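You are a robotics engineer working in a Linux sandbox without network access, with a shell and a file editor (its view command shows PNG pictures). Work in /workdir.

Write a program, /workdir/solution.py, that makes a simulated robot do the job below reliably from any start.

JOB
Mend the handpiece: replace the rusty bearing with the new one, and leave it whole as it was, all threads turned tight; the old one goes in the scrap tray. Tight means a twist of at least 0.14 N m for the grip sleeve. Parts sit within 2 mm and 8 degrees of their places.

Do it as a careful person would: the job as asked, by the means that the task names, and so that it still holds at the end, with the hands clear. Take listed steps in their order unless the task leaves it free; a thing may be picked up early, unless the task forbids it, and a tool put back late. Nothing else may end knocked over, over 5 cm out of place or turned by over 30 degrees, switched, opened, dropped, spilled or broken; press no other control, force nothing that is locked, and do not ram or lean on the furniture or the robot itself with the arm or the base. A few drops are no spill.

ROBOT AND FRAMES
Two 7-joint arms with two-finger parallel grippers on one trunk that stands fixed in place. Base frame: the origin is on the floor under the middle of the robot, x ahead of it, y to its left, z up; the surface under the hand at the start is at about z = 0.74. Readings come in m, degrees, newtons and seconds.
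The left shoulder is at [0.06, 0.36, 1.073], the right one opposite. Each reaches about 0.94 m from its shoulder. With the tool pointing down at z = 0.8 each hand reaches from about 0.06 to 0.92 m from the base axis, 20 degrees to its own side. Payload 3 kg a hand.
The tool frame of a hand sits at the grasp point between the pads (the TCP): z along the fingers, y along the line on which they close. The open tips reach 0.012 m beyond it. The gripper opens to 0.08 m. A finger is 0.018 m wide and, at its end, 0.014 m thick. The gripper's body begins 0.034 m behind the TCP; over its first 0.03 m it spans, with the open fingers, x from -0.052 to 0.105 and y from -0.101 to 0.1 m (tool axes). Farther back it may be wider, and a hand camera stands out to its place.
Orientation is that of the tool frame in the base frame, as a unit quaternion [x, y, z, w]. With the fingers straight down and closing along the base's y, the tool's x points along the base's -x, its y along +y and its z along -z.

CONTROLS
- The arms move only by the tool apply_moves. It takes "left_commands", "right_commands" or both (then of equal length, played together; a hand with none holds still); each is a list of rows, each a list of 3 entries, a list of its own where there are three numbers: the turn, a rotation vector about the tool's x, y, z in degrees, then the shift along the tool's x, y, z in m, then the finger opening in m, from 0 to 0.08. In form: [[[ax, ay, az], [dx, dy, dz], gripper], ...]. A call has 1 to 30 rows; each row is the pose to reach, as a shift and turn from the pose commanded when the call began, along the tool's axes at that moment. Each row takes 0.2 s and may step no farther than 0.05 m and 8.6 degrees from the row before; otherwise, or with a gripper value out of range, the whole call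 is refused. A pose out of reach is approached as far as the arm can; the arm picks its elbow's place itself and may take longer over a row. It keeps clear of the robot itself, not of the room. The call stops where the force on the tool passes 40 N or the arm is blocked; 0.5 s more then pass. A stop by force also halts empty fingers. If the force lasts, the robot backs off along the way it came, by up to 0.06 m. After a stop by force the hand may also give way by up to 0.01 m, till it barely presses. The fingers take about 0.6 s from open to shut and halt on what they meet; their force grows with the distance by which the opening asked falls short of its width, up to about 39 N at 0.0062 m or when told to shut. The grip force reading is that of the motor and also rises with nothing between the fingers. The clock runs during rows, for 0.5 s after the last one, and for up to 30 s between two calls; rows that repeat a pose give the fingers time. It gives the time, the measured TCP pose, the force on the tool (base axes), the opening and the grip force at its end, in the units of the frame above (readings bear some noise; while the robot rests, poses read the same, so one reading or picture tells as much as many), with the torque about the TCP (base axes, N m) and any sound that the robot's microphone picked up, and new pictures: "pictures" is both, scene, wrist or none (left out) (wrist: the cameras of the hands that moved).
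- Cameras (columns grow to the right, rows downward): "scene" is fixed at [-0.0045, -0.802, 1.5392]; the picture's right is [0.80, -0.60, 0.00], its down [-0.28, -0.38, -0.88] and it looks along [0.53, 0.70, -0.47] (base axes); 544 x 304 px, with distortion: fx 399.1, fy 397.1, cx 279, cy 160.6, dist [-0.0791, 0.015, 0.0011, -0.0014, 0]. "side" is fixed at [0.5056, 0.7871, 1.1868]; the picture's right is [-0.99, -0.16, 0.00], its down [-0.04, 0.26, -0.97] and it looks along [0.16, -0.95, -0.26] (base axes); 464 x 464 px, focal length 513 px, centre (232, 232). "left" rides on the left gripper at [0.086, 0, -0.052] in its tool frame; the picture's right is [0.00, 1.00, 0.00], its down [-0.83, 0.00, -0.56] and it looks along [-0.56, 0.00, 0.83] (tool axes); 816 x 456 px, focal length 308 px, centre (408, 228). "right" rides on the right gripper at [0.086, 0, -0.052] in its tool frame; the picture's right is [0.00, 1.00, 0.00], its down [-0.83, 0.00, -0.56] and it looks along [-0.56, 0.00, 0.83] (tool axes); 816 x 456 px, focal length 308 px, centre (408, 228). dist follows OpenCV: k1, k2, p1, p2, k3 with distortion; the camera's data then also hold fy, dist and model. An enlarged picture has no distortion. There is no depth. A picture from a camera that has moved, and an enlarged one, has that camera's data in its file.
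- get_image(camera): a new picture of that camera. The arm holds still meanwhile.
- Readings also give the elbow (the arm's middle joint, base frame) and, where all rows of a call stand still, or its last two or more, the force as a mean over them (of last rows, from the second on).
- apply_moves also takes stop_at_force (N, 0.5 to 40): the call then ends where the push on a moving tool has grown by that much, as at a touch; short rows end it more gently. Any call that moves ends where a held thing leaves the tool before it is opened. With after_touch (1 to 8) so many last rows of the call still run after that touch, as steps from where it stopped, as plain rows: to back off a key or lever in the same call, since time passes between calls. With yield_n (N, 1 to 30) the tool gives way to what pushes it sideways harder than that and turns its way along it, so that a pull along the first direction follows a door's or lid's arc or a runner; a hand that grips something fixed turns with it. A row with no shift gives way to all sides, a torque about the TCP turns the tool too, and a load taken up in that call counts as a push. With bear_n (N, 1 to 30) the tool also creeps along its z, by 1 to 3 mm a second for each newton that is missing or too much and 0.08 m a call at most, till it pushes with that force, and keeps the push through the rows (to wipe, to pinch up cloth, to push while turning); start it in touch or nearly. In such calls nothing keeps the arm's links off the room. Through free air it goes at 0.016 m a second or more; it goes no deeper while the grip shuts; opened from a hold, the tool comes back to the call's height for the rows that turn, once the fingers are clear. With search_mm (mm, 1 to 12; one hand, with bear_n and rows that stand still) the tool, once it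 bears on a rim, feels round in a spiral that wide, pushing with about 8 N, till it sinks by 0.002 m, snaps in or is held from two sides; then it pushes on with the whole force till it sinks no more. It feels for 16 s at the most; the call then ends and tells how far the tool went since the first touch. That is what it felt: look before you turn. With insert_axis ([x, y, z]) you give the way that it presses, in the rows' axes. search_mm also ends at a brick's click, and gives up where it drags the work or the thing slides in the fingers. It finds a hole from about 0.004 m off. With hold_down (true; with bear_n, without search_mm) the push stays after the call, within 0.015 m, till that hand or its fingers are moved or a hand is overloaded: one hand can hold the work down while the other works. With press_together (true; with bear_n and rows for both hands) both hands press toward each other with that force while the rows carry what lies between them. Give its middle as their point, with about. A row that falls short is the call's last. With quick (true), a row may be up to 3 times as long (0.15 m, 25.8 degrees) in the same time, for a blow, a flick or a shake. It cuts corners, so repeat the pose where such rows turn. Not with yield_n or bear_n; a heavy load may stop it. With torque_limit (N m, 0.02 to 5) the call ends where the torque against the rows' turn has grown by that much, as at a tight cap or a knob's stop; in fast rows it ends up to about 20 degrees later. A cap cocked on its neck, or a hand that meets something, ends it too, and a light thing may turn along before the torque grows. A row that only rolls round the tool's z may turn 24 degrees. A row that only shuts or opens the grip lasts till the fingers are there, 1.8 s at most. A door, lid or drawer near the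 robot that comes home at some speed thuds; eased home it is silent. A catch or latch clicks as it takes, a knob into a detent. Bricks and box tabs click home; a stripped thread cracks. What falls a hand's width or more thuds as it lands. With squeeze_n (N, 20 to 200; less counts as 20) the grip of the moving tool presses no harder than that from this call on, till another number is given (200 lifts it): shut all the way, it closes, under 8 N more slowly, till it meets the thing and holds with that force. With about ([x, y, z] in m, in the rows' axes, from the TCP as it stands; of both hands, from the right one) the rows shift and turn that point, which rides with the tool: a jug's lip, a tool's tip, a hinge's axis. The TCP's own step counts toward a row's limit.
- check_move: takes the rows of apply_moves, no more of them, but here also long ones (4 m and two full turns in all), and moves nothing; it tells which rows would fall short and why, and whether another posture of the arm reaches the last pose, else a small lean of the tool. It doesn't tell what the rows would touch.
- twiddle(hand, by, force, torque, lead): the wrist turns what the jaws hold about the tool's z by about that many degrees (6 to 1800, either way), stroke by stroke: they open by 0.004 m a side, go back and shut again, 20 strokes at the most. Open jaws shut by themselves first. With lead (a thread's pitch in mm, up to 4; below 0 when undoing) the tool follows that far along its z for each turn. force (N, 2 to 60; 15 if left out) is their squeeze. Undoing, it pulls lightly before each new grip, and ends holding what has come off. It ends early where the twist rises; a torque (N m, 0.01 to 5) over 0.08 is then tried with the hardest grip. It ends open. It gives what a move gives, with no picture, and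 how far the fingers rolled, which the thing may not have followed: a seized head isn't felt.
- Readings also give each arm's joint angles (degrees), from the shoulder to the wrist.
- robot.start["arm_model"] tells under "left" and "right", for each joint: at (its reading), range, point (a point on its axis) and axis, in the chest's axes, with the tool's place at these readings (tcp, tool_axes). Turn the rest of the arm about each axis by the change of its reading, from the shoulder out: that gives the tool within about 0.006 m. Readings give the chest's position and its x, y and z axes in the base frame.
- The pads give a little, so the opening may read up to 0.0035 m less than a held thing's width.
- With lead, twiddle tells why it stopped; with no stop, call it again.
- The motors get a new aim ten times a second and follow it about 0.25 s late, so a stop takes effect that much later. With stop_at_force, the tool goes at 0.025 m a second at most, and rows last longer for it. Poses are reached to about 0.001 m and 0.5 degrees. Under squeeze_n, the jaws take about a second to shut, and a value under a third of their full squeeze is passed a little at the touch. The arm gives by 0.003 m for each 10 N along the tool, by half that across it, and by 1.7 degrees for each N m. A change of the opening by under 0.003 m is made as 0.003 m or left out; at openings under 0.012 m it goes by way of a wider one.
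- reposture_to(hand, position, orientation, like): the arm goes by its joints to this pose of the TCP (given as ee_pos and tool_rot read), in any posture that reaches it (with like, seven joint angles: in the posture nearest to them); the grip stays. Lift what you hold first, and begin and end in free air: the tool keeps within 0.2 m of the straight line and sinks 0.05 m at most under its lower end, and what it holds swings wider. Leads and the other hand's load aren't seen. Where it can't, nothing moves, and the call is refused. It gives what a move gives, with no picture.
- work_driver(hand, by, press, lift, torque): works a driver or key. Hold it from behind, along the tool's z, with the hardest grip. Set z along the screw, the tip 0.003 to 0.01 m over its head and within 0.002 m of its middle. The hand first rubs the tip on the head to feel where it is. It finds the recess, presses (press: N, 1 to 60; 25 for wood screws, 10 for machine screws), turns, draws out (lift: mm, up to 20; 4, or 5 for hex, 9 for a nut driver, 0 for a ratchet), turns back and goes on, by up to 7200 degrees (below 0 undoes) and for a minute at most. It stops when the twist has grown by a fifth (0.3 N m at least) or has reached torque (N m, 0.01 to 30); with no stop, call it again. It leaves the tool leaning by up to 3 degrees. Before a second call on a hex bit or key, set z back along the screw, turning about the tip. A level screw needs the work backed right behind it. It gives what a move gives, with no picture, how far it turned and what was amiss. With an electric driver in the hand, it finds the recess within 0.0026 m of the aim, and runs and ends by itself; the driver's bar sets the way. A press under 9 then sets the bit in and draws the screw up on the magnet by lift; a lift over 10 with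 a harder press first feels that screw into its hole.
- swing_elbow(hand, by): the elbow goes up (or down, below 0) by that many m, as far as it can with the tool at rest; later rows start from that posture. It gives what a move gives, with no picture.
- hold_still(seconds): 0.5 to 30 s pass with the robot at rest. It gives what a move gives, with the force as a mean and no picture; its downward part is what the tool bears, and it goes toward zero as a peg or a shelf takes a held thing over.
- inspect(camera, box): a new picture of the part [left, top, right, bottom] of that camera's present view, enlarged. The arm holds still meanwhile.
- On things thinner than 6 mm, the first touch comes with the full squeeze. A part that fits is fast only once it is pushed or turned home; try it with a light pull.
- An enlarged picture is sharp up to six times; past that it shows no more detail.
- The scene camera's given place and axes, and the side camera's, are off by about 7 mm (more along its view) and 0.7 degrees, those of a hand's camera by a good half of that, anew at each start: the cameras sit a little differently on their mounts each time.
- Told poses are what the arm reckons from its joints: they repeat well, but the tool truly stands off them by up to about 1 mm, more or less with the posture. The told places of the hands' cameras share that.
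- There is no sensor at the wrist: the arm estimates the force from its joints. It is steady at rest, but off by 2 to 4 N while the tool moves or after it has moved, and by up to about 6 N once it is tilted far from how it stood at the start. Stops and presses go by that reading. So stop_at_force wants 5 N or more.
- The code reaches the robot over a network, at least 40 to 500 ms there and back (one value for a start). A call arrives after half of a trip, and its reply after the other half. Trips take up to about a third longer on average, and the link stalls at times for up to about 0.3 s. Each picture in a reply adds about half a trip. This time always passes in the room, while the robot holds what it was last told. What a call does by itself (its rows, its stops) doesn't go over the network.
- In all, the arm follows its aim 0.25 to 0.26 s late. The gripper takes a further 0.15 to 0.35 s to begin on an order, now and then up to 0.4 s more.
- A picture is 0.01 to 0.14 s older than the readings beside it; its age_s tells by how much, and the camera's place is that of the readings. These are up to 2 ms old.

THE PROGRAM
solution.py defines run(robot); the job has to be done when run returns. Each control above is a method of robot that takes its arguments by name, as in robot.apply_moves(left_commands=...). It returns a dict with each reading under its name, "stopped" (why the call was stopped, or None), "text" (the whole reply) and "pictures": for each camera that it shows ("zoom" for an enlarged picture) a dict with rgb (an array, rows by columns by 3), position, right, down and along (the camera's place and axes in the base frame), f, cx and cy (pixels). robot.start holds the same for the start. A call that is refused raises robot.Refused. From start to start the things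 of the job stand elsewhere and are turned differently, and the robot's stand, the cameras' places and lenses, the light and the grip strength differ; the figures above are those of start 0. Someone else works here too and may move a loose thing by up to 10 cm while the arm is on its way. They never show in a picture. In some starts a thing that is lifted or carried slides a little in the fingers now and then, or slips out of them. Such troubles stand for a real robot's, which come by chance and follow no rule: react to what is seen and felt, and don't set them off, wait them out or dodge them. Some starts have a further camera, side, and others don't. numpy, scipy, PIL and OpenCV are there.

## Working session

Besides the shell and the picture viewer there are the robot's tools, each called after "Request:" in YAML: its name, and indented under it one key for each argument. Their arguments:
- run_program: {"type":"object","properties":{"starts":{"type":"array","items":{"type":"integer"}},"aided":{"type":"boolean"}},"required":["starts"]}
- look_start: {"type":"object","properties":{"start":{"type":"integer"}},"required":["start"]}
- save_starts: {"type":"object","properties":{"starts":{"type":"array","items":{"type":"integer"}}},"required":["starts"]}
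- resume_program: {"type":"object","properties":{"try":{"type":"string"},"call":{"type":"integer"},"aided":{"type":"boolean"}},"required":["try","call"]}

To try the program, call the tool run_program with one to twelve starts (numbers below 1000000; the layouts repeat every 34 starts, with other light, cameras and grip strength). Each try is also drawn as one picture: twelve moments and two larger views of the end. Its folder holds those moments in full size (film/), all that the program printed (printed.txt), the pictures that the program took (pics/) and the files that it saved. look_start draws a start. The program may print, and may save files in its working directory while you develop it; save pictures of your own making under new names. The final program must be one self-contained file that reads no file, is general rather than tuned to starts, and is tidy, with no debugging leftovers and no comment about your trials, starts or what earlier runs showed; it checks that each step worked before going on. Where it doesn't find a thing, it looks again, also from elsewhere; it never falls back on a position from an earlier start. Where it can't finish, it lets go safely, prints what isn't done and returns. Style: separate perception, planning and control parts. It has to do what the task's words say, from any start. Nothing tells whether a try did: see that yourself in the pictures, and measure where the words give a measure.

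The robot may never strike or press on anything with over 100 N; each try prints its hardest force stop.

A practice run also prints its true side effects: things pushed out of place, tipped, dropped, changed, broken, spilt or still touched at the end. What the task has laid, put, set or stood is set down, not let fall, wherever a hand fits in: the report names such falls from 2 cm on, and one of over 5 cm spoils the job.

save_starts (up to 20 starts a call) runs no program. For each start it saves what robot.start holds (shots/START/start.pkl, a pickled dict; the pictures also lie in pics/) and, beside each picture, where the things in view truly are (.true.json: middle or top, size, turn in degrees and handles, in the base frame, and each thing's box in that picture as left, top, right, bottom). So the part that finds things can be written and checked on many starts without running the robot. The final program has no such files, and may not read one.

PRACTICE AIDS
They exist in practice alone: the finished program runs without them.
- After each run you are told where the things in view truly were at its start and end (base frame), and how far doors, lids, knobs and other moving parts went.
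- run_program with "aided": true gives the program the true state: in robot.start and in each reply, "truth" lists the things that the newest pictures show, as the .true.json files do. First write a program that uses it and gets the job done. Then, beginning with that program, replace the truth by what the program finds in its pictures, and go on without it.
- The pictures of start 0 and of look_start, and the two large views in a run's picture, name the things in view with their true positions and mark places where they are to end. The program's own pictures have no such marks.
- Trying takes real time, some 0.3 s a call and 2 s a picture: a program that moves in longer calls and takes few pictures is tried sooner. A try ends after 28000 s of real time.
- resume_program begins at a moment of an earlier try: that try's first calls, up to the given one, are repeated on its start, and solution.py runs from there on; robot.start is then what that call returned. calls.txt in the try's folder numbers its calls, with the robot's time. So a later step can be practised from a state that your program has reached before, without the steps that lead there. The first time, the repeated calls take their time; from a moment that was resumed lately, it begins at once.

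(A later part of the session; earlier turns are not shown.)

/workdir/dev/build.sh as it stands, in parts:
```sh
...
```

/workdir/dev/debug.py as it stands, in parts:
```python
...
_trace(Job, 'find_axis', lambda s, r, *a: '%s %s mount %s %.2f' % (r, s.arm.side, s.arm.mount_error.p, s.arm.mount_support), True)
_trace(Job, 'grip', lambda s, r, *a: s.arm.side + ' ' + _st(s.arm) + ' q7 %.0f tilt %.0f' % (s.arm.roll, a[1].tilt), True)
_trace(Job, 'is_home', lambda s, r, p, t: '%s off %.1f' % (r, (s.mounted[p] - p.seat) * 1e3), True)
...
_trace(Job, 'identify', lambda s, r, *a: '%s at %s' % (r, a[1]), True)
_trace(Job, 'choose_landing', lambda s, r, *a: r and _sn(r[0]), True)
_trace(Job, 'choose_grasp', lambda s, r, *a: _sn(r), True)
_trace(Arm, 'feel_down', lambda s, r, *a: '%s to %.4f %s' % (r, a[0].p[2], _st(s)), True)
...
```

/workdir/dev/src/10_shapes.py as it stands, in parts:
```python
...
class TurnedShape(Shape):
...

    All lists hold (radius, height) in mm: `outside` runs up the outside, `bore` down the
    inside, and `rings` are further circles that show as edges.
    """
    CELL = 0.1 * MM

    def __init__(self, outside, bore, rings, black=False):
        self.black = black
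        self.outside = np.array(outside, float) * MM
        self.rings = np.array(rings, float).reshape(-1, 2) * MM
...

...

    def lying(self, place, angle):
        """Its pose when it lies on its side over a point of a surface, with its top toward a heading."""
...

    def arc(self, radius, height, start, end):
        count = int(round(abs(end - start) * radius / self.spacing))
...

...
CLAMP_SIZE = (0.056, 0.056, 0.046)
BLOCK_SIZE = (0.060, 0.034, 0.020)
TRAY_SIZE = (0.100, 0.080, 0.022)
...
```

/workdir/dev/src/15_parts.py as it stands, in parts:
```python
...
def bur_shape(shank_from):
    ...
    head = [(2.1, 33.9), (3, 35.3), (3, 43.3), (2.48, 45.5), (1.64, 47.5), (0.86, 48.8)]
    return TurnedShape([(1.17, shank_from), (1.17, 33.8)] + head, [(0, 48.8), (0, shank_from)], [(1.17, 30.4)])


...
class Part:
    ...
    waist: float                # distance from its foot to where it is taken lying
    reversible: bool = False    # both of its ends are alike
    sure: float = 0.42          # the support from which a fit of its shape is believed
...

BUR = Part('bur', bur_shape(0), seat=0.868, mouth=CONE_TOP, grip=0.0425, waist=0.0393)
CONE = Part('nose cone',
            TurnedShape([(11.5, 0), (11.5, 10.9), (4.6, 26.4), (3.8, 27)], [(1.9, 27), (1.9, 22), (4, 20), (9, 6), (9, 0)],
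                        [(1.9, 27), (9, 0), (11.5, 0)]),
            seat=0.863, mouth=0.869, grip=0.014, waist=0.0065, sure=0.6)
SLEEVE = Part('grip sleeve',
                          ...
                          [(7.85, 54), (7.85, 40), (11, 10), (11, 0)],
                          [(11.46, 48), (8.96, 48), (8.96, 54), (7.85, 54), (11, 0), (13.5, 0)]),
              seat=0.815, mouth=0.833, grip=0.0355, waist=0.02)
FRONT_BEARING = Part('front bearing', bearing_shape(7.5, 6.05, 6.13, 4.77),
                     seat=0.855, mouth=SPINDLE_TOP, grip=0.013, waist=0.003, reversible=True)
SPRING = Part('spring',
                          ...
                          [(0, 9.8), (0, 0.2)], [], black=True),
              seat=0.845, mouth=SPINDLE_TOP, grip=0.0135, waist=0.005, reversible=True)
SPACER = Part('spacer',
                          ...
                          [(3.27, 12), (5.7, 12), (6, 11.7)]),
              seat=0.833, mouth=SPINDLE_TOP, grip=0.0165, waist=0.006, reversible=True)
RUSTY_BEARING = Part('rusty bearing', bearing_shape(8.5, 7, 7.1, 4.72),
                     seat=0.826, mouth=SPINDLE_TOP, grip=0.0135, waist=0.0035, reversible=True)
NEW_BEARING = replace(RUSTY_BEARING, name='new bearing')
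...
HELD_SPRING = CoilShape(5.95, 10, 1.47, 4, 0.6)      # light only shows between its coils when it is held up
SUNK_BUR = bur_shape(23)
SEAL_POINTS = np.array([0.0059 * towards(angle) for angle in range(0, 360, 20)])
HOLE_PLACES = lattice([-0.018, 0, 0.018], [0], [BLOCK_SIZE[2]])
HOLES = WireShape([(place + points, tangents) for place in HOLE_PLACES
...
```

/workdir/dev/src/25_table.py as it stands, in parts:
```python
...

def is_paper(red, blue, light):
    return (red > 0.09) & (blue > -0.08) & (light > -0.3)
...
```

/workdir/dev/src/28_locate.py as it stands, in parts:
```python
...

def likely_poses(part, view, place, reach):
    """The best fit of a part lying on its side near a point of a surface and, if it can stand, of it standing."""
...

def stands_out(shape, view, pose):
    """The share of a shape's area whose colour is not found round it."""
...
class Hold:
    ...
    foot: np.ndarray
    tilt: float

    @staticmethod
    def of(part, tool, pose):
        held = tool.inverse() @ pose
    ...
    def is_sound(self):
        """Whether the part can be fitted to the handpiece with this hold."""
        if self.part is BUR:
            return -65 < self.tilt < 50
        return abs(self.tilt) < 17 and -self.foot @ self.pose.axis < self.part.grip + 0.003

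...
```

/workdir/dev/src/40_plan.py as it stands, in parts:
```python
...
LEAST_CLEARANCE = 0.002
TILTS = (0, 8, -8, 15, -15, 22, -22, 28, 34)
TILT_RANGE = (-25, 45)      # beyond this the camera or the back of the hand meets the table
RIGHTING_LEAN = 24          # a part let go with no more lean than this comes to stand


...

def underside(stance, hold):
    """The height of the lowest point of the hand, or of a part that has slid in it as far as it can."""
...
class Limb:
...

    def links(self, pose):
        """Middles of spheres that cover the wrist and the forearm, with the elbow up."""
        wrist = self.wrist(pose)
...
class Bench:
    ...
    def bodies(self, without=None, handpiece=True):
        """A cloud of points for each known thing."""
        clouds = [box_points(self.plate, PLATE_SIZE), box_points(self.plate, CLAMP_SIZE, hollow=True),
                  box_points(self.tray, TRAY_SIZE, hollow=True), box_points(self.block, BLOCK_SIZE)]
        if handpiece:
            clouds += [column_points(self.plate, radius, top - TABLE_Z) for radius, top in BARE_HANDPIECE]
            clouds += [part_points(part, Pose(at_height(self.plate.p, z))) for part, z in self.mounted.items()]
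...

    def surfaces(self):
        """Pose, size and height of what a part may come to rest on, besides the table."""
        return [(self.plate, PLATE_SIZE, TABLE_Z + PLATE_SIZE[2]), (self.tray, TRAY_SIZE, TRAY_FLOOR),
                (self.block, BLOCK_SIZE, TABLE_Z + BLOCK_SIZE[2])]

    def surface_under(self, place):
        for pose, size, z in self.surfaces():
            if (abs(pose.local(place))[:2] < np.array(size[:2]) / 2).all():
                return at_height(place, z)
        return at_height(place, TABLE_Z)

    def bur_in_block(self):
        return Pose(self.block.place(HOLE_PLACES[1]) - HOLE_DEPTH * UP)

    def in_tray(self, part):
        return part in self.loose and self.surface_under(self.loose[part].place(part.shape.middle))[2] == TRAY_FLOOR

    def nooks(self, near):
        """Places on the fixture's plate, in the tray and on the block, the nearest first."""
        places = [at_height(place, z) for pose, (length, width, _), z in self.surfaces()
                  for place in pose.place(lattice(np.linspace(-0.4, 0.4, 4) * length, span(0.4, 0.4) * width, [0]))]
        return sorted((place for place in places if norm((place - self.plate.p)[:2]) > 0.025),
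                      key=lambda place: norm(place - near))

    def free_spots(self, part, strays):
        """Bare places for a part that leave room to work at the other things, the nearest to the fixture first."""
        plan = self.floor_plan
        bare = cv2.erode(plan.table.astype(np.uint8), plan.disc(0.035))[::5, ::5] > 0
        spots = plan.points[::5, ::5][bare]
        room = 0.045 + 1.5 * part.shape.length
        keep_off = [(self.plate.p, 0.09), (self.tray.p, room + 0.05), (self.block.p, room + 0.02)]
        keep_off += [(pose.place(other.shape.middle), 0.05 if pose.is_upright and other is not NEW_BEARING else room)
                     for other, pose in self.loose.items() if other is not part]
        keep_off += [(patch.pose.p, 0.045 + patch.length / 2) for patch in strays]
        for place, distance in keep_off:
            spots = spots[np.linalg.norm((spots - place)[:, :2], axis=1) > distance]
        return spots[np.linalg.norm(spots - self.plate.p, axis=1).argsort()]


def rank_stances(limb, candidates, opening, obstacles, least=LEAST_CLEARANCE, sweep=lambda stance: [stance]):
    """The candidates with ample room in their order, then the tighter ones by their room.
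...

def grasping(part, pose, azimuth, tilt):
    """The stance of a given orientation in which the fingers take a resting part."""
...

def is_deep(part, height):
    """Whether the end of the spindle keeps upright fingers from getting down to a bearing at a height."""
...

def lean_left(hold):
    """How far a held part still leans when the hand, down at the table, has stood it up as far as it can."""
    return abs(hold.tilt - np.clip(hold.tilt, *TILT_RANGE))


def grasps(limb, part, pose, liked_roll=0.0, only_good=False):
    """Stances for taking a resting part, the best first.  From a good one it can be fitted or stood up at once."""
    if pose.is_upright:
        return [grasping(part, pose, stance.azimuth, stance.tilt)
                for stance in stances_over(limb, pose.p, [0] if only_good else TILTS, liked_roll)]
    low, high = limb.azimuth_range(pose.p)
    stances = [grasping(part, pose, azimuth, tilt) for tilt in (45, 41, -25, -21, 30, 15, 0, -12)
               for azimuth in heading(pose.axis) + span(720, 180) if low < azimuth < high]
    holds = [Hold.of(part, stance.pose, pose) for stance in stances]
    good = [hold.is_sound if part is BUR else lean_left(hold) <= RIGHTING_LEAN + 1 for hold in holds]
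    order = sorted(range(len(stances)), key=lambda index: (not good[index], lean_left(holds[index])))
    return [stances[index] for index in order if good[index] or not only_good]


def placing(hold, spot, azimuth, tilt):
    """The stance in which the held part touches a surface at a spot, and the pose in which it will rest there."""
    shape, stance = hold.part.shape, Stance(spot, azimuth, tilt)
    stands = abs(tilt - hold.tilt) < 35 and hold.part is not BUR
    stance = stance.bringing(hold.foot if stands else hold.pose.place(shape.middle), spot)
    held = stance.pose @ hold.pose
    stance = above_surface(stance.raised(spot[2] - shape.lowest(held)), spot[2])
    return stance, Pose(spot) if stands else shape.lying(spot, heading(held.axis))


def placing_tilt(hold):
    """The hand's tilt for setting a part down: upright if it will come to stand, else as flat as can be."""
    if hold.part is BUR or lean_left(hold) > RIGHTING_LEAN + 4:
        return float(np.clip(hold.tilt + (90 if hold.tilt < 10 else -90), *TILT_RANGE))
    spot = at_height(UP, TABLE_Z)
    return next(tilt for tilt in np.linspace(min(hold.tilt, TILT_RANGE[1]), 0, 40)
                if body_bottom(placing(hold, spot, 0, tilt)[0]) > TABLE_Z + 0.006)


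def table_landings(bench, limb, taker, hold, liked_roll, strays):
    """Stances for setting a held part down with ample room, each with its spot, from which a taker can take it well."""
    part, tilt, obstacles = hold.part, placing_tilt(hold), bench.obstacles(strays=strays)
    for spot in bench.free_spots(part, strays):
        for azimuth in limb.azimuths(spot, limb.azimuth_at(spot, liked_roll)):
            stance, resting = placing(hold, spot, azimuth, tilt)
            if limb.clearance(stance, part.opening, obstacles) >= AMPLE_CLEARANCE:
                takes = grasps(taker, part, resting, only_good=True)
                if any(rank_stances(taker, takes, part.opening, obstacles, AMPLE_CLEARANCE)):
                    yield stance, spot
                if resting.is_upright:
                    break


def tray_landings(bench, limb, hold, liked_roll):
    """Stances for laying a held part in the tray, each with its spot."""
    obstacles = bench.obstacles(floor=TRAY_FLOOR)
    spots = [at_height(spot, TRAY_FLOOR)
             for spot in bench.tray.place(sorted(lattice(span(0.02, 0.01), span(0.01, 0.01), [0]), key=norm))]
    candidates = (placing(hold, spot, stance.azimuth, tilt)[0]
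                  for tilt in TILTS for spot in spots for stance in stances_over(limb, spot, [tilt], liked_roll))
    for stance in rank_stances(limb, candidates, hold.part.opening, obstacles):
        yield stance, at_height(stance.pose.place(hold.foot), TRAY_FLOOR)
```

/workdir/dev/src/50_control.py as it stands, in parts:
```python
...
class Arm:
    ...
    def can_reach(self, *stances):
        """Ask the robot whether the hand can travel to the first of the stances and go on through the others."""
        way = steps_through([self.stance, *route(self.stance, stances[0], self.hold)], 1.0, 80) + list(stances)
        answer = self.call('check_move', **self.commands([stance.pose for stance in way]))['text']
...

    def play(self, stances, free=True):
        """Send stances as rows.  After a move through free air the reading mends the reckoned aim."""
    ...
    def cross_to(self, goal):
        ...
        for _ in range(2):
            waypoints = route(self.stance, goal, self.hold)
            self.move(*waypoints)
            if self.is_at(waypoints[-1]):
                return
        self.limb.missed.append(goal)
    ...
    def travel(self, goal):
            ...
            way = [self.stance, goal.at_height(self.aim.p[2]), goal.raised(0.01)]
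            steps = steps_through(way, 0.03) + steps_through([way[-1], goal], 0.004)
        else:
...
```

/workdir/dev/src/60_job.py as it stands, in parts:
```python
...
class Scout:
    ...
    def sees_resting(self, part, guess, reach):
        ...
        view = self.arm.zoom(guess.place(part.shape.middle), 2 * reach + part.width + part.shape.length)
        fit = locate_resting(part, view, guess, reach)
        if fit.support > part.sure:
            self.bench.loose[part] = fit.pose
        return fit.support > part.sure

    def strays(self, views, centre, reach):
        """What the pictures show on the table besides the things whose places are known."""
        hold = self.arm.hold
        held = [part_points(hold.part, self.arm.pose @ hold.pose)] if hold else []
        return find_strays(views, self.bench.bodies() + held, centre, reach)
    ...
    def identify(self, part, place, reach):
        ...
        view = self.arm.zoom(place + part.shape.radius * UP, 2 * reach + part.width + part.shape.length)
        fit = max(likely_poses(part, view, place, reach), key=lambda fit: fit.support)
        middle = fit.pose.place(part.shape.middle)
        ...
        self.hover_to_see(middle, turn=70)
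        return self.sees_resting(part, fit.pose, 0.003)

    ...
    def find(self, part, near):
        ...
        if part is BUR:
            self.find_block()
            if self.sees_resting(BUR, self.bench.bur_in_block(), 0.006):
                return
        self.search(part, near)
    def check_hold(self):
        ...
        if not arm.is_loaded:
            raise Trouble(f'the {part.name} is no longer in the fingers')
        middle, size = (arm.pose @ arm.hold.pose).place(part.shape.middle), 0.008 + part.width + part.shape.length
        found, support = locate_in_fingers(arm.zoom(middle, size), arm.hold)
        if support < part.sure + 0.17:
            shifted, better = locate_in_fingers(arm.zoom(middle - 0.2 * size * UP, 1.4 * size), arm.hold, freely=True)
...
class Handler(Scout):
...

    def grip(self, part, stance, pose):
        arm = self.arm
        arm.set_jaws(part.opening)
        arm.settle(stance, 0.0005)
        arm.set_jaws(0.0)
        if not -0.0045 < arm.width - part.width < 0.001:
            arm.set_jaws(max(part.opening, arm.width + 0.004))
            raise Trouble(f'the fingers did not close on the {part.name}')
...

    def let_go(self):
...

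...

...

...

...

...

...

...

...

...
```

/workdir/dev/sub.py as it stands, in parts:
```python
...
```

```bash
cd /workdir/dev; cp -r src src_v2; cat > t.py <<'E'
from sub import *
# ---- R1
sub('''    def links(self, pose):
''','''    def drawn_in(self, stance):
        """The stance, drawn toward the shoulder as far as it takes to bring it within reach."""
        wrist = self.wrist(stance.pose) - self.shoulder
        excess = norm(wrist[:2]) - np.sqrt(self.STRETCH ** 2 - wrist[2] ** 2)
        return replace(stance, p=stance.p - max(excess, 0.0) * unit(at_height(wrist, 0)))

    def path(self, stances):
        """Steps for free travel from the first stance through the others, all of them within reach."""
        return steps_through([stances[0], *map(self.drawn_in, steps_through(stances, 0.03))], 0.04, 8.0)

    def links(self, pose):
''')
cut('''        way = steps_through([self.stance, *route(self.stance, stances[0]''','''    def play(''','''        steps = self.limb.path([self.stance, *route(self.stance, stances[0], self.hold)])
        rows = steps[::-(1 + len(steps) // 16)][::-1] + list(stances)
        return 'fall short' not in self.call('check_move', **self.commands([stance.pose for stance in rows]))['text']

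''')
sub('import re\n','')
sub('''            waypoints = route(self.stance, goal, self.hold)
            self.move(*waypoints)
            if self.is_at(waypoints[-1]):
''','''            steps = self.limb.path([self.stance, *route(self.stance, goal, self.hold)])
            self.play(steps)
            if self.is_at(steps[-1]):
''')
sub('''steps = steps_through(way, 0.03) + steps_through([way[-1], goal], 0.004)''','''steps = self.limb.path(way) + steps_through([way[-1], goal], 0.004)''')
# ---- R2
sub('''    inside, and `rings` are further circles that show as edges.
    """''','''    inside, and `rings` are further circles that show as edges.  `slopes` are the angles by
    which its axis may point down when it lies on a level surface.
    """''')
sub('''    def __init__(self, outside, bore, rings, black=False):
        self.black = black
''','''    def __init__(self, outside, bore, rings, slopes=(0,), black=False):
        self.slopes, self.black = slopes, black
''')
cut('''    def lying(self, place, angle):''','''    def arc(''','''    def resting(self, pose, z):
        """A pose, raised or lowered till the shape rests on a surface at a height."""
        return pose.raised(z - self.lowest(pose))

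    def lying(self, place, angle, slope):
        """Its pose when it lies over a point of a surface, with its top toward a heading."""
        rotation = turned(angle * UP) @ turned([0, 90 + slope, 0])
        return self.resting(Pose(place - rotation @ self.middle, rotation), place[2])

''')
sub('''[(0, 48.8), (0, shank_from)], [(1.17, 30.4)])''','''[(0, 48.8), (0, shank_from)], [(1.17, 30.4)], [-3])''')
sub('''[(1.9, 27), (9, 0), (11.5, 0)]),
            seat=0.863, mouth=0.869, grip=0.014, waist=0.0065, sure=0.6)''','''[(1.9, 27), (9, 0), (11.5, 0)], slopes=(0, 22)),
            seat=0.863, mouth=0.869, grip=0.014, waist=0.0065, righting=42, sure=0.6)''')
sub('''(11, 0), (13.5, 0)]),
              seat=0.815, mouth=0.833, grip=0.0355, waist=0.02)''','''(11, 0), (13.5, 0)], slopes=[4]),
              seat=0.815, mouth=0.833, grip=0.0355, waist=0.018, righting=25)''')
sub('grip=0.013, waist=0.003, rev','grip=0.013, waist=0.003, righting=55, rev')
sub('grip=0.0135, waist=0.005, rev','grip=0.0135, waist=0.005, righting=38, rev')
sub('grip=0.0165, waist=0.006, rev','grip=0.0165, waist=0.006, righting=36, rev')
sub('grip=0.0135, waist=0.0035, rev','grip=0.0135, waist=0.0035, righting=55, rev')
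sub('grip=0.0425, waist=0.0393)','grip=0.0425, waist=0.0393, righting=-np.inf)')
sub('''    reversible: bool = False ''','''    righting: float             # the most that it may lean when let go, and still come to stand
    reversible: bool = False ''')
sub('''TILT_RANGE = (-25, 45)      # beyond this the camera or the back of the hand meets the table
RIGHTING_LEAN = 24          # a part let go with no more lean than this comes to stand
''','''LYING_TILTS = (48, 45, 41, 35, -25, -21, 28, 15, 0, -12)
TILT_RANGE = (-28, 47)      # beyond this the camera or the back of the hand meets the table
''')
sub('SUNK_BUR = bur_shape(23)\n','SUNK_BUR = bur_shape(23)\nBUR_BAND = 0.0307 * UP                              # the green mark on the bur\'s shank\n')
sub('''def is_paper(''','''def is_green(red, blue, light):
    return (red < -0.4) & (blue < -0.1)


def is_paper(''')
cut('''def likely_poses(''','''def stands_out(''','''def locate_lying_bur(view, place, reach):
    """The bur is too thin to be searched for by its edges alone, so its green band is found first."""
    top = TopView([view], place, reach + 0.012, 0.4 * MM, place[2] + BUR.shape.radius)
    green = top.points[top.anywhere(is_green)]
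    if len(green) < 8:
        return Fit(Pose(place), 0.0, 0.0)
    poses = [BUR.shape.lying(place, angle, *BUR.shape.slopes) for angle in range(0, 360, 3)]
    guesses = [pose.shifted(np.median(green, 0) - pose.place(BUR_BAND)) for pose in poses]
    offsets = lattice(span(0.001, 0.0005), span(0.001, 0.0005), [0])
    return locate_shape(BUR.shape, view, guesses, offsets, 0.0005, [0.001, 0.001, 0.0003], [3, 3, 3], keep=8)


def locate_in_any_pose(part, view, place, reach):
    """A part that lies or stands near a point of a surface."""
    if part is BUR:
        return locate_lying_bur(view, place, reach)
    shape, step = part.shape, reach / 20
    angles = np.linspace(0, 360, max(18, int(shape.length / 0.0008)), endpoint=False)
    guesses = [shape.lying(place, angle, slope) for angle in angles for slope in shape.slopes]
    offsets = lattice(span(reach, step), span(reach, step), [0])
    lying = locate_shape(shape, view, guesses, offsets, step, [0.003, 0.003, 0.0003], [3, 3, 6], keep=10)
    return max(lying, locate_resting(part, view, Pose(place), reach), key=lambda fit: fit.support)


''')
sub('''fit = max(likely_poses(part, view, place, reach), key=lambda fit: fit.support)''','''fit = locate_in_any_pose(part, view, place, reach)''')
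E
python3 t.py; cat > t.py <<'E'
from lib import *
for s in range(0,34,3):
    st=pickle.load(open(f'/workdir/shots/{s}/start.pkl','rb')); print(s, table_tint(View(st['pictures']['left'])), end=' | ')
print()
ims=[]
for n,pl in ((73,[0.7924,0.1004,0.74]),(74,[0.7924,0.1004,0.74]),(77,[0.7924,0.1004,0.74])):
    v=oview('035_start45',n); f=locate_in_any_pose(BUR,v,np.array(pl),0.02); top=TopView([v],np.array(pl),.03,.4*MM,.743); g=top.anywhere(is_green)
    print(f.support,f.pose.place(BUR.shape.middle),g.sum(),np.median(top.tints[0][g],0),stands_out(BUR.shape,v,f.pose)); ims.append(overlay(v,[(BUR.shape,f.pose)]))
for n in (22,25):
    v=oview('035_start36',n); f=locate_in_any_pose(CONE,v,np.array([.58,.14,.74]),0.02); print(f.support,f.pose.place(CONE.shape.middle),angle_between(f.pose.axis,UP)); ims.append(overlay(v,[(CONE.shape,f.pose)]))
v=oview('035_start38',76); f=locate_in_any_pose(SLEEVE,v,np.array([.72,.05,.74]),0.02); print(f.support,f.pose.place(SLEEVE.shape.middle),angle_between(f.pose.axis,UP)); ims.append(overlay(v,[(SLEEVE.shape,f.pose)]))
sheet(ims,3,crop=560)
E
time python3 t.py
```

```text
0 [-0.163 -0.113  4.805] | 3 [-0.15  -0.123  4.778] | 6 [-0.129 -0.118  5.05 ] | 9 [-0.164 -0.113  4.792] | 12 [-0.139 -0.106  4.947] | 15 [-0.152 -0.096  4.865] | 18 [-0.094 -0.14   4.821] | 21 [-0.122 -0.12   5.05 ] | 24 [-0.147 -0.132  4.888] | 27 [-0.21  -0.101  4.818] | 30 [-0.152 -0.112  4.922] | 33 [-0.124 -0.125  4.899] | 
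0.664584102212081 [0.775 0.103 0.743] 32 [-0.718 -0.418 -0.098] 0.8695652173913043
0.6105130220099139 [0.778 0.103 0.743] 30 [-0.732 -0.465 -0.005] 0.8724696356275303
0.664886228182192 [0.775 0.103 0.743] 32 [-0.67  -0.424 -0.163] 0.9171717171717172
0.8147201557134138 [0.581 0.143 0.75 ] 112.3143793195966
0.8187336016730736 [0.581 0.143 0.75 ] 112.2191979808402
0.7316810402542487 [0.716 0.049 0.753] 96.27564285179065
real	0m5.434s
user	0m5.539s
sys	0m0.181s
```

View /workdir/v/a.jpg

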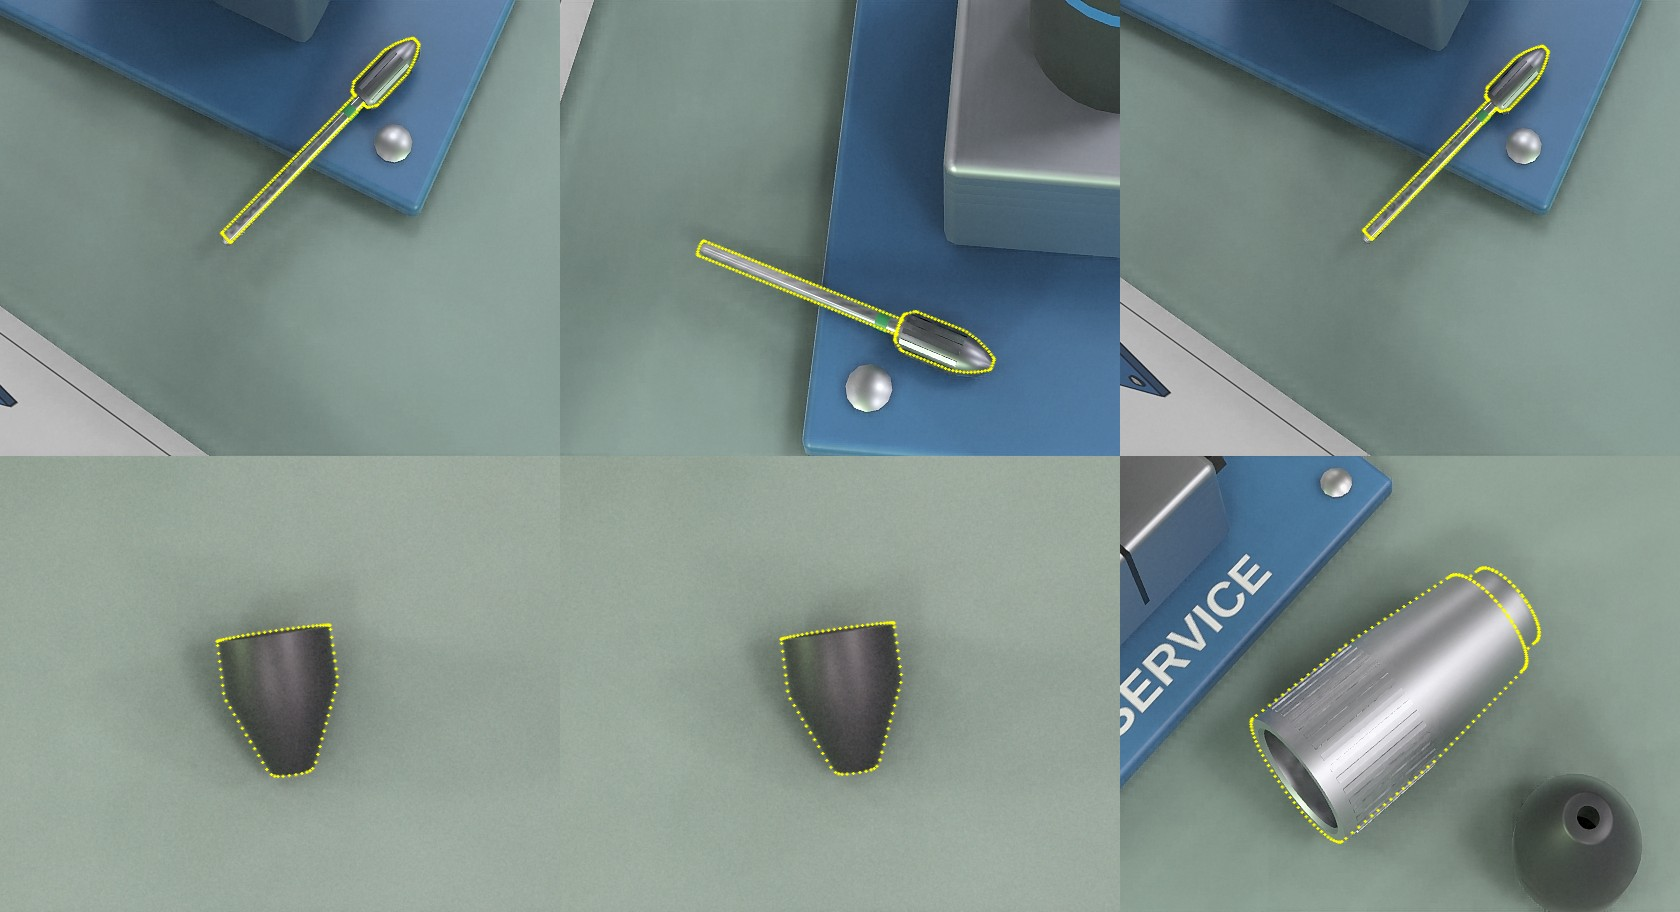

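```bash
cd /workdir/dev; cat > t.py <<'E'
from sub import *
sub('(red < -0.4) & (blue < -0.1)','(red < -0.35) & (blue < -0.15)')
sub('TILTS = (0, 8, -8, 15, -15, 22, -22, 28, 34)\nLYING_TILTS = (48, 45, 41, 35, -25, -21, 28, 15, 0, -12)\n','TILTS = (0, 8, -8, 15, -15, 22, -22, 28, 34, -26, 41, 45, 48)\nSKEWS = (0, 20, -20, 40, -40, 60, -60, 90)\n')
sub('''    tilt: float

    @staticmethod''','''    tilt: float
    askew: bool = False     # it was not taken square to its axis, so it is only good for laying down again

    @staticmethod''')
sub('''        if self.part is BUR:
            return -65 < self.tilt < 50
''','''        if self.askew:
            return False
        if self.part is BUR:
            return -65 < self.tilt < 50
''')
sub('''BLOCK_SIZE = (''','''CLAMP_SCREW = lattice([-0.033, 0.033], span(0.018, 0.006), [0.032])      # where its head may stand out
BLOCK_SIZE = (''')
sub('''        clouds = [box_points(self.plate, PLATE_SIZE), box_points(self.plate, CLAMP_SIZE, hollow=True),
                  box_points(self.tray, TRAY_SIZE, hollow=True), box_points(self.block, BLOCK_SIZE)]
''','''        clouds = [box_points(self.plate, PLATE_SIZE), box_points(self.plate, CLAMP_SIZE, hollow=True),
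                  self.plate.place(CLAMP_SCREW), box_points(self.tray, TRAY_SIZE, hollow=True),
                  box_points(self.block, BLOCK_SIZE)]
''')
cut('''    def surfaces(self):''','''    def bur_in_block(''','''    def surfaces(self):
        """Pose, size and height of what a part may come to rest on, besides the table."""
        return [(self.plate, CLAMP_SIZE, TABLE_Z + CLAMP_SIZE[2]), (self.plate, PLATE_SIZE, TABLE_Z + PLATE_SIZE[2]),
                (self.tray, TRAY_SIZE, TRAY_FLOOR), (self.block, BLOCK_SIZE, TABLE_Z + BLOCK_SIZE[2])]

    def level_under(self, place):
        """The height of the surface under a point, leaving out what stands well above it."""
        for pose, size, z in self.surfaces():
            if z < place[2] + 0.008 and (abs(pose.local(place))[:2] < np.array(size[:2]) / 2).all():
                return z
        return TABLE_Z

    def settled(self, part, pose):
        """The pose in which a part rests that is seen about as in a given one.  The bur may lie across a step."""
        shape, middle = part.shape, pose.place(part.shape.middle)
        if part is not BUR:
            return shape.resting(pose, self.level_under(at_height(middle, shape.lowest(pose))))
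        if pose.is_upright:
            return pose
        spine = np.outer(np.linspace(0, shape.length, 40), UP)
        least = np.interp(spine[:, 2], *shape.outside.T[::-1]) + [self.level_under(point) for point in pose.place(spine)]
        poses = [shape.lying(middle, heading(pose.axis), slope) for slope in span(20, 1)]
        return min((pose.raised((least - pose.place(spine)[:, 2]).max()) for pose in poses),
                   key=lambda pose: pose.place(BUR_BAND)[2])

''')
sub('''self.surface_under(self.loose[part].place(part.shape.middle))[2] == TRAY_FLOOR''','''self.level_under(self.loose[part].place(part.shape.middle)) == TRAY_FLOOR''')
cut('''    def nooks(self, near):''','''def rank_stances(''','''    def nooks(self, near):
        """Places on the fixture, in the tray and on the block, the nearest first."""
        places = [at_height(place, z) for pose, (length, width, _), z in self.surfaces()
                  for place in pose.place(lattice(np.linspace(-0.4, 0.4, 1 + round(length / 0.033)) * length,
                                                  np.linspace(-0.4, 0.4, 1 + round(width / 0.033)) * width, [0]))]
        return sorted((place for place in places if norm((place - self.plate.p)[:2]) > 0.02),
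                      key=lambda place: norm(place - near))

    def free_spots(self, limb, strays):
        """Bare places on the table, first those near the fixture that have room all round and are in easy reach."""
        plan = self.floor_plan
        spots = plan.points[::5, ::5].reshape(-1, 3)
        bare = plan.cell * cv2.distanceTransform(plan.table.astype(np.uint8), cv2.DIST_L2, 3)[::5, ::5].ravel()
        room = np.minimum(bare, cdist(spots[:, :2], self.obstacles(strays=strays)[:, :2]).min(1))
        stretch = np.linalg.norm((spots - limb.shoulder)[:, :2], axis=1)
        cost = (np.linalg.norm(spots - self.plate.p, axis=1) + 4 * np.maximum(0.085 - room, 0)
                + 3 * np.maximum(abs(stretch - 0.52) - 0.1, 0))
        return [spots[index] for index in cost.argsort() if room[index] > 0.035]


''')
cut('''def grasping(part, pose, azimuth, tilt):''','''def is_deep(''','')
cut('''def lean_left(hold):''','''def placing(hold''','''def lean_left(hold):
    """How far a held part still leans when the hand, down at the table, has stood it up as far as it can."""
    return np.inf if hold.askew else abs(hold.tilt - np.clip(hold.tilt, *TILT_RANGE))


def anchor(part, pose):
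    """The point of a resting part at which the fingers take it."""
    return pose.place((part.grip if pose.is_upright else part.waist) * UP)


def floor_under(part, pose):
    """The height of the surface on which a part rests, where the fingers take it."""
    return part.shape.lowest(pose) if pose.is_upright else anchor(part, pose)[2] - part.shape.radius


def pad_point(tilt, height):
    """The middle of the pads' level chord at a height over their lowest edge, in the tool frame."""
    cos, sin, _ = towards(abs(tilt))
    inset = min(0.009, height / max(2 * sin, 1e-6))
    return np.array([np.sign(tilt) * (inset - 0.009), 0, 0.012 - (height - inset * sin) / cos])


def opening_for(part, skew):
    """The opening that takes a part with the fingers turned askew to its axis."""
    cos, sin, _ = towards(abs(skew))
    by_sides = (part.width + 0.03 * sin) / max(cos, 1e-6)
    by_ends = part.width * cos + 2 * max(part.waist, part.shape.length - part.waist) * sin
    return min(by_sides, by_ends) + part.opening - part.width


@dataclass(frozen=True)
class Grasp:
    """A way of taking a resting part.  `skew` is how far the fingers are turned off the axis of a lying one."""
    part: Part
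    pose: Pose
    stance: Stance
    skew: float = 0.0

    @property
    def opening(self):
        return opening_for(self.part, self.skew)

    @property
    def hold(self):
        squared = self.pose.swung(turned(self.skew * UP), anchor(self.part, self.pose))
        hold = Hold.of(self.part, self.stance.pose, squared)
        return replace(hold, foot=hold.foot * (1, 0, 1), askew=self.skew != 0)

    def explains(self, width):
        """Whether shut fingers that read a width may have the part between them."""
        if self.skew:
            return min(self.part.width, self.part.shape.length) - 0.0045 < width < self.opening - 0.005
        return -0.0045 < width - self.part.width < 0.001

    def following(self, pose):
        """The same grasp for the part in a slightly different pose."""
        old, new = anchor(self.part, self.pose), anchor(self.part, pose)
        stance = self.stance.swung(0 if pose.is_upright else wrapped(heading(pose.axis) - heading(self.pose.axis)), old)
        return replace(self, pose=pose, stance=replace(stance, p=stance.p + new - old))


def taking_stances(limb, part, pose, tilts, liked_roll=0.0, skew=0.0, shift=0.0):
    """Stances for taking a resting part.  `shift` moves the fingers off its middle, toward the camera's side."""
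    if pose.is_upright:
        azimuths = limb.azimuths(pose.p, limb.azimuth_at(pose.p, liked_roll))
    else:
        low, high = limb.azimuth_range(pose.p)
        azimuths = [azimuth for azimuth in heading(pose.axis) + skew + span(720, 180) if low < azimuth < high]
    stances = [Stance(anchor(part, pose) + shift * towards(azimuth), azimuth, tilt) for tilt in tilts for azimuth in azimuths]
    if pose.is_upright:
        return [above_surface(stance, floor_under(part, pose) + 0.001) for stance in stances]
    return [stance.bringing(pad_point(stance.tilt, min(part.shape.radius, 0.01)), stance.p) for stance in stances]


def good_stances(limb, part, pose, liked_roll=0.0):
    """Stances for taking a resting part so that it can be fitted or stood up at once, the best first."""
    if pose.is_upright:
        return taking_stances(limb, part, pose, [0], liked_roll)
    grasps = [Grasp(part, pose, stance) for stance in taking_stances(limb, part, pose, TILTS)]
    good = [grasp for grasp in grasps if grasp.hold.is_sound or lean_left(grasp.hold) <= part.righting]
    return [grasp.stance for grasp in sorted(good, key=lambda grasp: lean_left(grasp.hold))]


def ways_to_take(limb, part, pose, liked_roll):
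    """Groups of stances for taking a resting part, each with its skew, the best first."""
    yield good_stances(limb, part, pose, liked_roll), 0
    for skew, shift in product([0] if pose.is_upright else SKEWS, (0, 0.004, -0.004)):
        if opening_for(part, skew) < 0.08:
            yield taking_stances(limb, part, pose, TILTS, liked_roll, skew, shift), skew


''')
sub('''    stands = abs(tilt - hold.tilt) < 35 and hold.part is not BUR
''','''    stands = abs(tilt - hold.tilt) < hold.part.righting + 8
''')
sub('''shape.lying(spot, heading(held.axis))''','''shape.lying(spot, heading(held.axis), shape.slopes[-1])''')
cut('''def placing_tilt(hold):''','''def tray_landings(''','''def placing_tilt(hold):
    """The hand's tilt for setting a part down: upright if it will come to stand, else as flat as can be."""
    wanted = hold.tilt
    if lean_left(hold) > hold.part.righting + 2:
        wanted += (90 + hold.part.shape.slopes[-1]) * (1 if hold.tilt < 10 else -1)
    spot = at_height(UP, TABLE_Z)
    return next(tilt for tilt in np.linspace(np.clip(wanted, -35, 50), 0, 51)
                if body_bottom(placing(hold, spot, 0, tilt)[0]) > TABLE_Z + 0.006)


def table_landings(bench, limb, taker, hold, liked_roll, strays):
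    """Ways of setting a held part down with ample room: the stance, the spot, and good stances for a taker there."""
    part, tilt, obstacles = hold.part, placing_tilt(hold), bench.obstacles(strays=strays)
    for spot in bench.free_spots(taker, strays):
        for azimuth in limb.azimuths(spot, limb.azimuth_at(spot, liked_roll)):
            stance, resting = placing(hold, spot, azimuth, tilt)
            if limb.clearance(stance, part.opening, obstacles) >= AMPLE_CLEARANCE:
                takes = rank_stances(taker, good_stances(taker, part, resting), part.opening, obstacles, AMPLE_CLEARANCE)
                takes = list(islice(takes, 3))
                if takes:
                    yield stance, spot, takes
                if resting.is_upright:
                    break


''')
cut('''def tray_landings(''',None,'''def tray_landings(bench, limb, hold, liked_roll):
    """Stances for laying a held part in the tray, the best first."""
    spots = [at_height(spot, TRAY_FLOOR)
             for spot in bench.tray.place(sorted(lattice(span(0.02, 0.01), span(0.01, 0.01), [0]), key=norm))]
    candidates = (placing(hold, spot, stance.azimuth, tilt)[0]
                  for tilt in TILTS for spot in spots for stance in stances_over(limb, spot, [tilt], liked_roll))
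    return rank_stances(limb, candidates, hold.part.opening, bench.obstacles(floor=TRAY_FLOOR))
''')
# ---- job
cut('''        fit = locate_resting(part, view, guess, reach)
        if fit.support > part.sure:''','''    def strays(''','''        fit = locate_resting(part, view, guess, reach)
        settled = self.bench.settled(part, fit.pose)
        if norm(anchor(part, settled) - anchor(part, fit.pose)) > 0.0015:
            fit = locate_resting(part, view, settled, 0.008)
        if fit.support > part.sure:
            self.bench.loose[part] = self.bench.settled(part, fit.pose)
        return fit.support > part.sure

''')
sub('''return self.sees_resting(part, fit.pose, 0.003)''','''return self.sees_resting(part, fit.pose, 0.008)''')
sub('''            raise Trouble(f'the {part.name} is no longer in the fingers')
''','''            raise Trouble(f'the {part.name} is no longer in the fingers')
        if arm.hold.askew:
            return arm.hold
''')
cut('''    def grip(self, part, stance, pose):''','''    def carrying_to(''','''    def grip(self, grasp):
        arm = self.arm
        arm.set_jaws(grasp.opening)
        arm.settle(grasp.stance, 0.0005)
        arm.set_jaws(0.0)
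        if not grasp.explains(arm.width):
            arm.set_jaws(grasp.opening)
            raise Trouble(f'the fingers did not close on the {grasp.part.name}')
        arm.hold = grasp.hold

    def let_go(self):
        arm = self.arm
        arm.relax()
        hold, arm.hold = arm.hold, None
        arm.set_jaws(min(arm.width + 0.012, 0.08) if hold.askew else hold.part.opening)

''')
sub('self.grip(part, stance, Pose(foot))','self.grip(Grasp(part, Pose(foot), stance))')
cut('''    def choose_grasp(''','''    def stance_aside(''','''    def choose_grasp(self, part, arms, strays=()):
        """The best grasp for a resting part, or None.  Its arm is then the one in use."""
        pose = self.bench.loose[part]
        obstacles = self.bench.obstacles(part, strays=strays, floor=floor_under(part, pose))
        for least, arm in product((0.005, LEAST_CLEARANCE), arms):
            for stances, skew in ways_to_take(arm.limb, part, pose, self.liked_roll):
                stance = self.first_in_reach(arm, rank_stances(arm.limb, stances, opening_for(part, skew), obstacles, least))
                if stance:
                    return Grasp(part, pose, stance, skew)
        return None

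''')
sub('''        self.arm.travel(above_surface(stance, part_points(part, pose)[:, 2].max() + 0.018))
''','''        self.arm.travel(overlooking(stance, part_points(part, pose)[:, 2].max()))
''')
sub('''def underside(stance, hold):''','''def overlooking(stance, z):
    """The stance, raised till its camera has a clear view of something whose top is at a height."""
    stance = above_surface(stance, z + 0.018)
    return stance.raised(max(0.0, z + 0.07 - (stance.pose @ CAMERA_MOUNT).p[2]))


def underside(stance, hold):''')
cut('''    def pick_up(self, part, arm):''','''    def land(self''','''    def pick_up(self, part, arm):
        """Take a resting part with an arm or, if that cannot get at it, with the other."""
        grasp = needed(self.choose_grasp(part, (arm, self.other(arm))), f'the {part.name} cannot be got at')
        arm = self.arm
        arm.set_jaws(grasp.opening)
        arm.travel(hovering(grasp.stance, None))
        strays = self.glance(grasp.stance.p)
        grasp = (strays and self.choose_grasp(part, [arm], strays)) or grasp
        aside = self.stance_aside(part, grasp.stance) if part is BUR and grasp.pose.is_upright else None
        planes = [self.look_closely(part, lookout) for lookout in (aside, grasp.stance) if lookout]
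        seen = self.bench.loose[part]
        self.grip(grasp.following(set_in_planes(seen, part.waist, planes) if aside else seen))
        del self.bench.loose[part]
        arm.move(arm.stance.raised(0.025), speed=0.005 if part is BUR else 0.01)
        self.check_hold()

    def spot_on_table(self, taker, strays=()):
        """A stance and a spot for setting the held part down where an arm can take it well, or None."""
        arm = self.arm
        for stance, spot, takes in islice(table_landings(self.bench, arm.limb, taker.limb, arm.hold, self.liked_roll, strays), 80):
            if arm.can_reach(stance) and (taker is not arm or any(map(arm.can_reach, takes))):
                return stance, spot
        return None

''')
cut('''        landing = self.choose_landing(tray_landings''','''    def stance_at_block(''','''        arm = self.arm
        stance = self.first_in_reach(arm, tray_landings(self.bench, arm.limb, arm.hold, self.liked_roll))
        if stance:
            spot = at_height(stance.pose.place(arm.hold.pose.place(arm.hold.part.shape.middle)), TRAY_FLOOR)
            arm.travel(hovering(stance, arm.hold))
            self.check_hold()
            self.land(stance, spot)
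        return stance is not None

''')
sub('''        self.find_block()
        stance = self.stance_at_block([arm.hold.tilt])
''','''        self.find_block()
        stance = self.stance_at_block([arm.hold.tilt])
''')
sub("_trace(Job, 'choose_landing', lambda s, r, *a: r and _sn(r[0]), True)","_trace(Job, 'spot_on_table', lambda s, r, *a: r and _sn(r[0]), True)")
sub("_trace(Job, 'choose_grasp', lambda s, r, *a: _sn(r), True)","_trace(Job, 'choose_grasp', lambda s, r, *a: r and _sn(r.stance) + ' skew %d hold %.0f %s' % (r.skew, r.hold.tilt, s.arm.side), True)")
sub("(s.arm.roll, a[1].tilt), True)","(s.arm.roll, a[0].stance.tilt), True)")
E
python3 t.py; ./build.sh; python3 undef.py
cat > t8.py <<'E'
# offline benches -> planner over layouts, and Monte-Carlo of drops
from t1 import *
import sys, collections
class FA:
    def __init__(s, side, st): s.side=side; s.limb=Limb(side, st); s.hold=None
    def can_reach(s,*a):
        for st in a:
            o=unit(at_height(st.p-s.limb.shoulder,0))@st.pose.axis
            if o>np.sin(np.radians(36)): return False
        return True
def mkjob(s):
    st=pickle.load(open(f'/workdir/shots/{s}/start.pkl','rb')); V=[mk(st['pictures'][k],err_of(s,k)) for k in('left','right')]
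    T={}
    for f in glob.glob(f'/workdir/shots/{s}/pics/*.true.json'):
        for t in json.load(open(f))['things']:
            if 'centre' in t: T[t['name']]=t
    notray='scrap tray' not in T
    if notray: T['scrap tray']=dict(centre=[.5,-.4,0],yaw=0)
    H=at_height(T['grip sleeve']['centre'],TABLE_Z); sg=1 if H[1]>-.03 else -1
    P=find_rectangle(V,np.array([.7,0,0]),.5,is_blue,PLATE_SIZE); B=find_rectangle(V,H,.45,is_wood,BLOCK_SIZE) or Pose(H+sg*np.array([.08,.2,0]),P.R)
    Tr=Pose(at_height(T['scrap tray']['centre'],TABLE_Z),turned(UP*T['scrap tray']['yaw'])); C=find_card(V,H)
    j=Job.__new__(Job); j.arms=[FA(k,st) for k in('left','right')]; j.use=lambda a: setattr(j,'arm',a); j.liked_roll=0; j.axis=H
    j.worker=j.arm=min(j.arms,key=lambda a: norm(a.limb.shoulder-H)); j.mounted={p:p.seat for p in STACK}
    j.bench=b=Bench(Pose(H,P.R),C,Tr,B,TopView(V,H,.36,3*MM),j.mounted); b.loose[NEW_BEARING]=Pose(at_height(T['bearing']['centre'],TABLE_Z))
    j.notray=notray
    return j
def draw(j, extra=()):
    b=j.bench; im=(b.floor_plan.table*90+60).astype(np.uint8); im=cv2.cvtColor(cv2.resize(im,None,fx=2,fy=2),8)
    def px(p): q=(p-b.floor_plan.points[0,0])/b.floor_plan.cell*2; return int(q[1]),int(q[0])
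    for p in b.obstacles(): cv2.circle(im,px(p),1,(0,0,255),-1)
    for p,c in extra: cv2.circle(im,px(p),3,c,-1)
    return im[::-1,::-1]
def strip(j):
    b=j.bench; spots={}
    del j.mounted[BUR]; b.loose[BUR]=b.bur_in_block()
    for p in STACK[-2:0:-1]:
        del j.mounted[p]; j.arm.hold=Hold(p,np.array([0,0,p.grip]),0.); l=j.spot_on_table(j.worker)
        b.loose[p]=Pose(l[1])
    j.arm.hold=None
    return dict(b.loose)
if __name__=='__main__':
    rng=np.random.default_rng(0); N=int(sys.argv[1]); ims=[]; tally=collections.defaultdict(collections.Counter)
    for s in map(int, sys.argv[2:]) if sys.argv[2:] else range(34):
        t0=time.time(); j=mkjob(s); b=j.bench; spots=strip(j); spots[RUSTY_BEARING]=b.tray; ex=[]; bad=[]
        im0=dict(b.loose)
        for n in range(N):
            k=rng.integers(7); part=STACK[k]
            if k==0 and rng.random()<.5: part=NEW_BEARING
            b.loose.clear(); b.loose.update({p:spots[p] for p in STACK[k+1:]}); j.mounted.clear(); j.mounted.update({p:p.seat for p in STACK[:k]})
            if part is not NEW_BEARING and rng.random()<.5: b.loose[NEW_BEARING]=spots[NEW_BEARING]
            for _ in range(200):
                xy=at_height(j.axis+np.clip(rng.uniform(-.6,1.3),0,1)*(spots[part].p-j.axis)+rng.normal(0,.035,3),TABLE_Z)
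                stand=part is not BUR and rng.random()<(.9 if part in BEARINGS else .2)
                pose=b.settled(part,Pose(xy) if stand else part.shape.lying(xy,rng.uniform(0,360),rng.choice(part.shape.slopes)))
                pts=part_points(part,pose) if part is not BUR else pose.place(np.outer(np.linspace(0,.049,9),UP))
                if (abs(b.plate.local(pts)[:,:2])<.029).all(1).any(): continue
                ob=b.obstacles(floor=part.shape.lowest(pose)+(.005 if part is BUR else 0))
                if cdist(pts[:,:2],ob[ob[:,2]<.775][:,:2]).min()>.003 and cdist([xy[:2]],ob[ob[:,2]<.775][:,:2]).min()>part.shape.radius: break
            if part is RUSTY_BEARING and b.level_under(xy)==TRAY_FLOOR: continue
            b.loose[part]=pose; j.arm=j.worker
            g=j.choose_grasp(part,(j.worker,j.other(j.worker)))
            kind='none' if g is None else 'skew' if g.skew else 'good' if g.hold.is_sound or lean_left(g.hold)<=part.righting else 'flat'
            if g and j.arm is not j.worker: tally[part.name]['other']+=1
            tally[part.name][kind]+=1; ex.append((xy,dict(none=(255,0,255),skew=(0,255,255),good=(0,255,0),flat=(255,200,0))[kind]))
            if g is None:
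                near=min(((norm(q.p-xy),p.name) for p,q in b.loose.items() if p is not part),default=(9,''))
                bad.append('%s %s d%.0f/%s%.0f%s'%(part.name[-6:],'st' if stand else 'ly',norm(xy-b.plate.p)*1e3,near[1][-6:],near[0]*1e3,' tray' if b.level_under(xy)==TRAY_FLOOR else ''))
        b.loose.clear(); b.loose.update(im0); ims.append(draw(j,ex)); print(s,'%.0fs'%(time.time()-t0),bad,flush=True)
    for k,v in tally.items(): print(k,dict(v))
    print(sum(tally.values(),collections.Counter()))
    sheet(ims[:12],4,scale=.9)
E
time python3 t8.py 12 0 1 2 3 4 5 8 11 15 21 22 26
```

```text
2300 ../solution.py
undefined []
unused []
unknown attrs []
long lines [548, 927, 1220, 1688, 1794, 1823]
0 1s []
1 2s []
2 1s []
3 3s []
4 2s []
5 2s ['bur ly d44/earing92']
8 2s []
11 1s []
15 2s ['bur ly d48/earing126']
21 3s ['earing st d60/bur172', 'spring ly d46/earing168']
22 2s ['sleeve ly d58/earing54', 'bur ly d156/9000']
26 2s ['earing st d154/e cone268', 'earing st d42/e cone178']
nose cone {'flat': 10, 'good': 19, 'skew': 1}
rusty bearing {'good': 8}
spring {'good': 10, 'skew': 3, 'flat': 2, 'none': 1}
spacer {'good': 11, 'skew': 7}
front bearing {'good': 18, 'none': 1}
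new bearing {'good': 8, 'none': 2}
bur {'good': 5, 'skew': 9, 'flat': 8, 'none': 3}
grip sleeve {'flat': 3, 'good': 11, 'skew': 2, 'none': 1}
Counter({'good': 90, 'flat': 23, 'skew': 22, 'none': 8})
real	0m23.170s
user	0m23.020s
sys	0m0.490s
```

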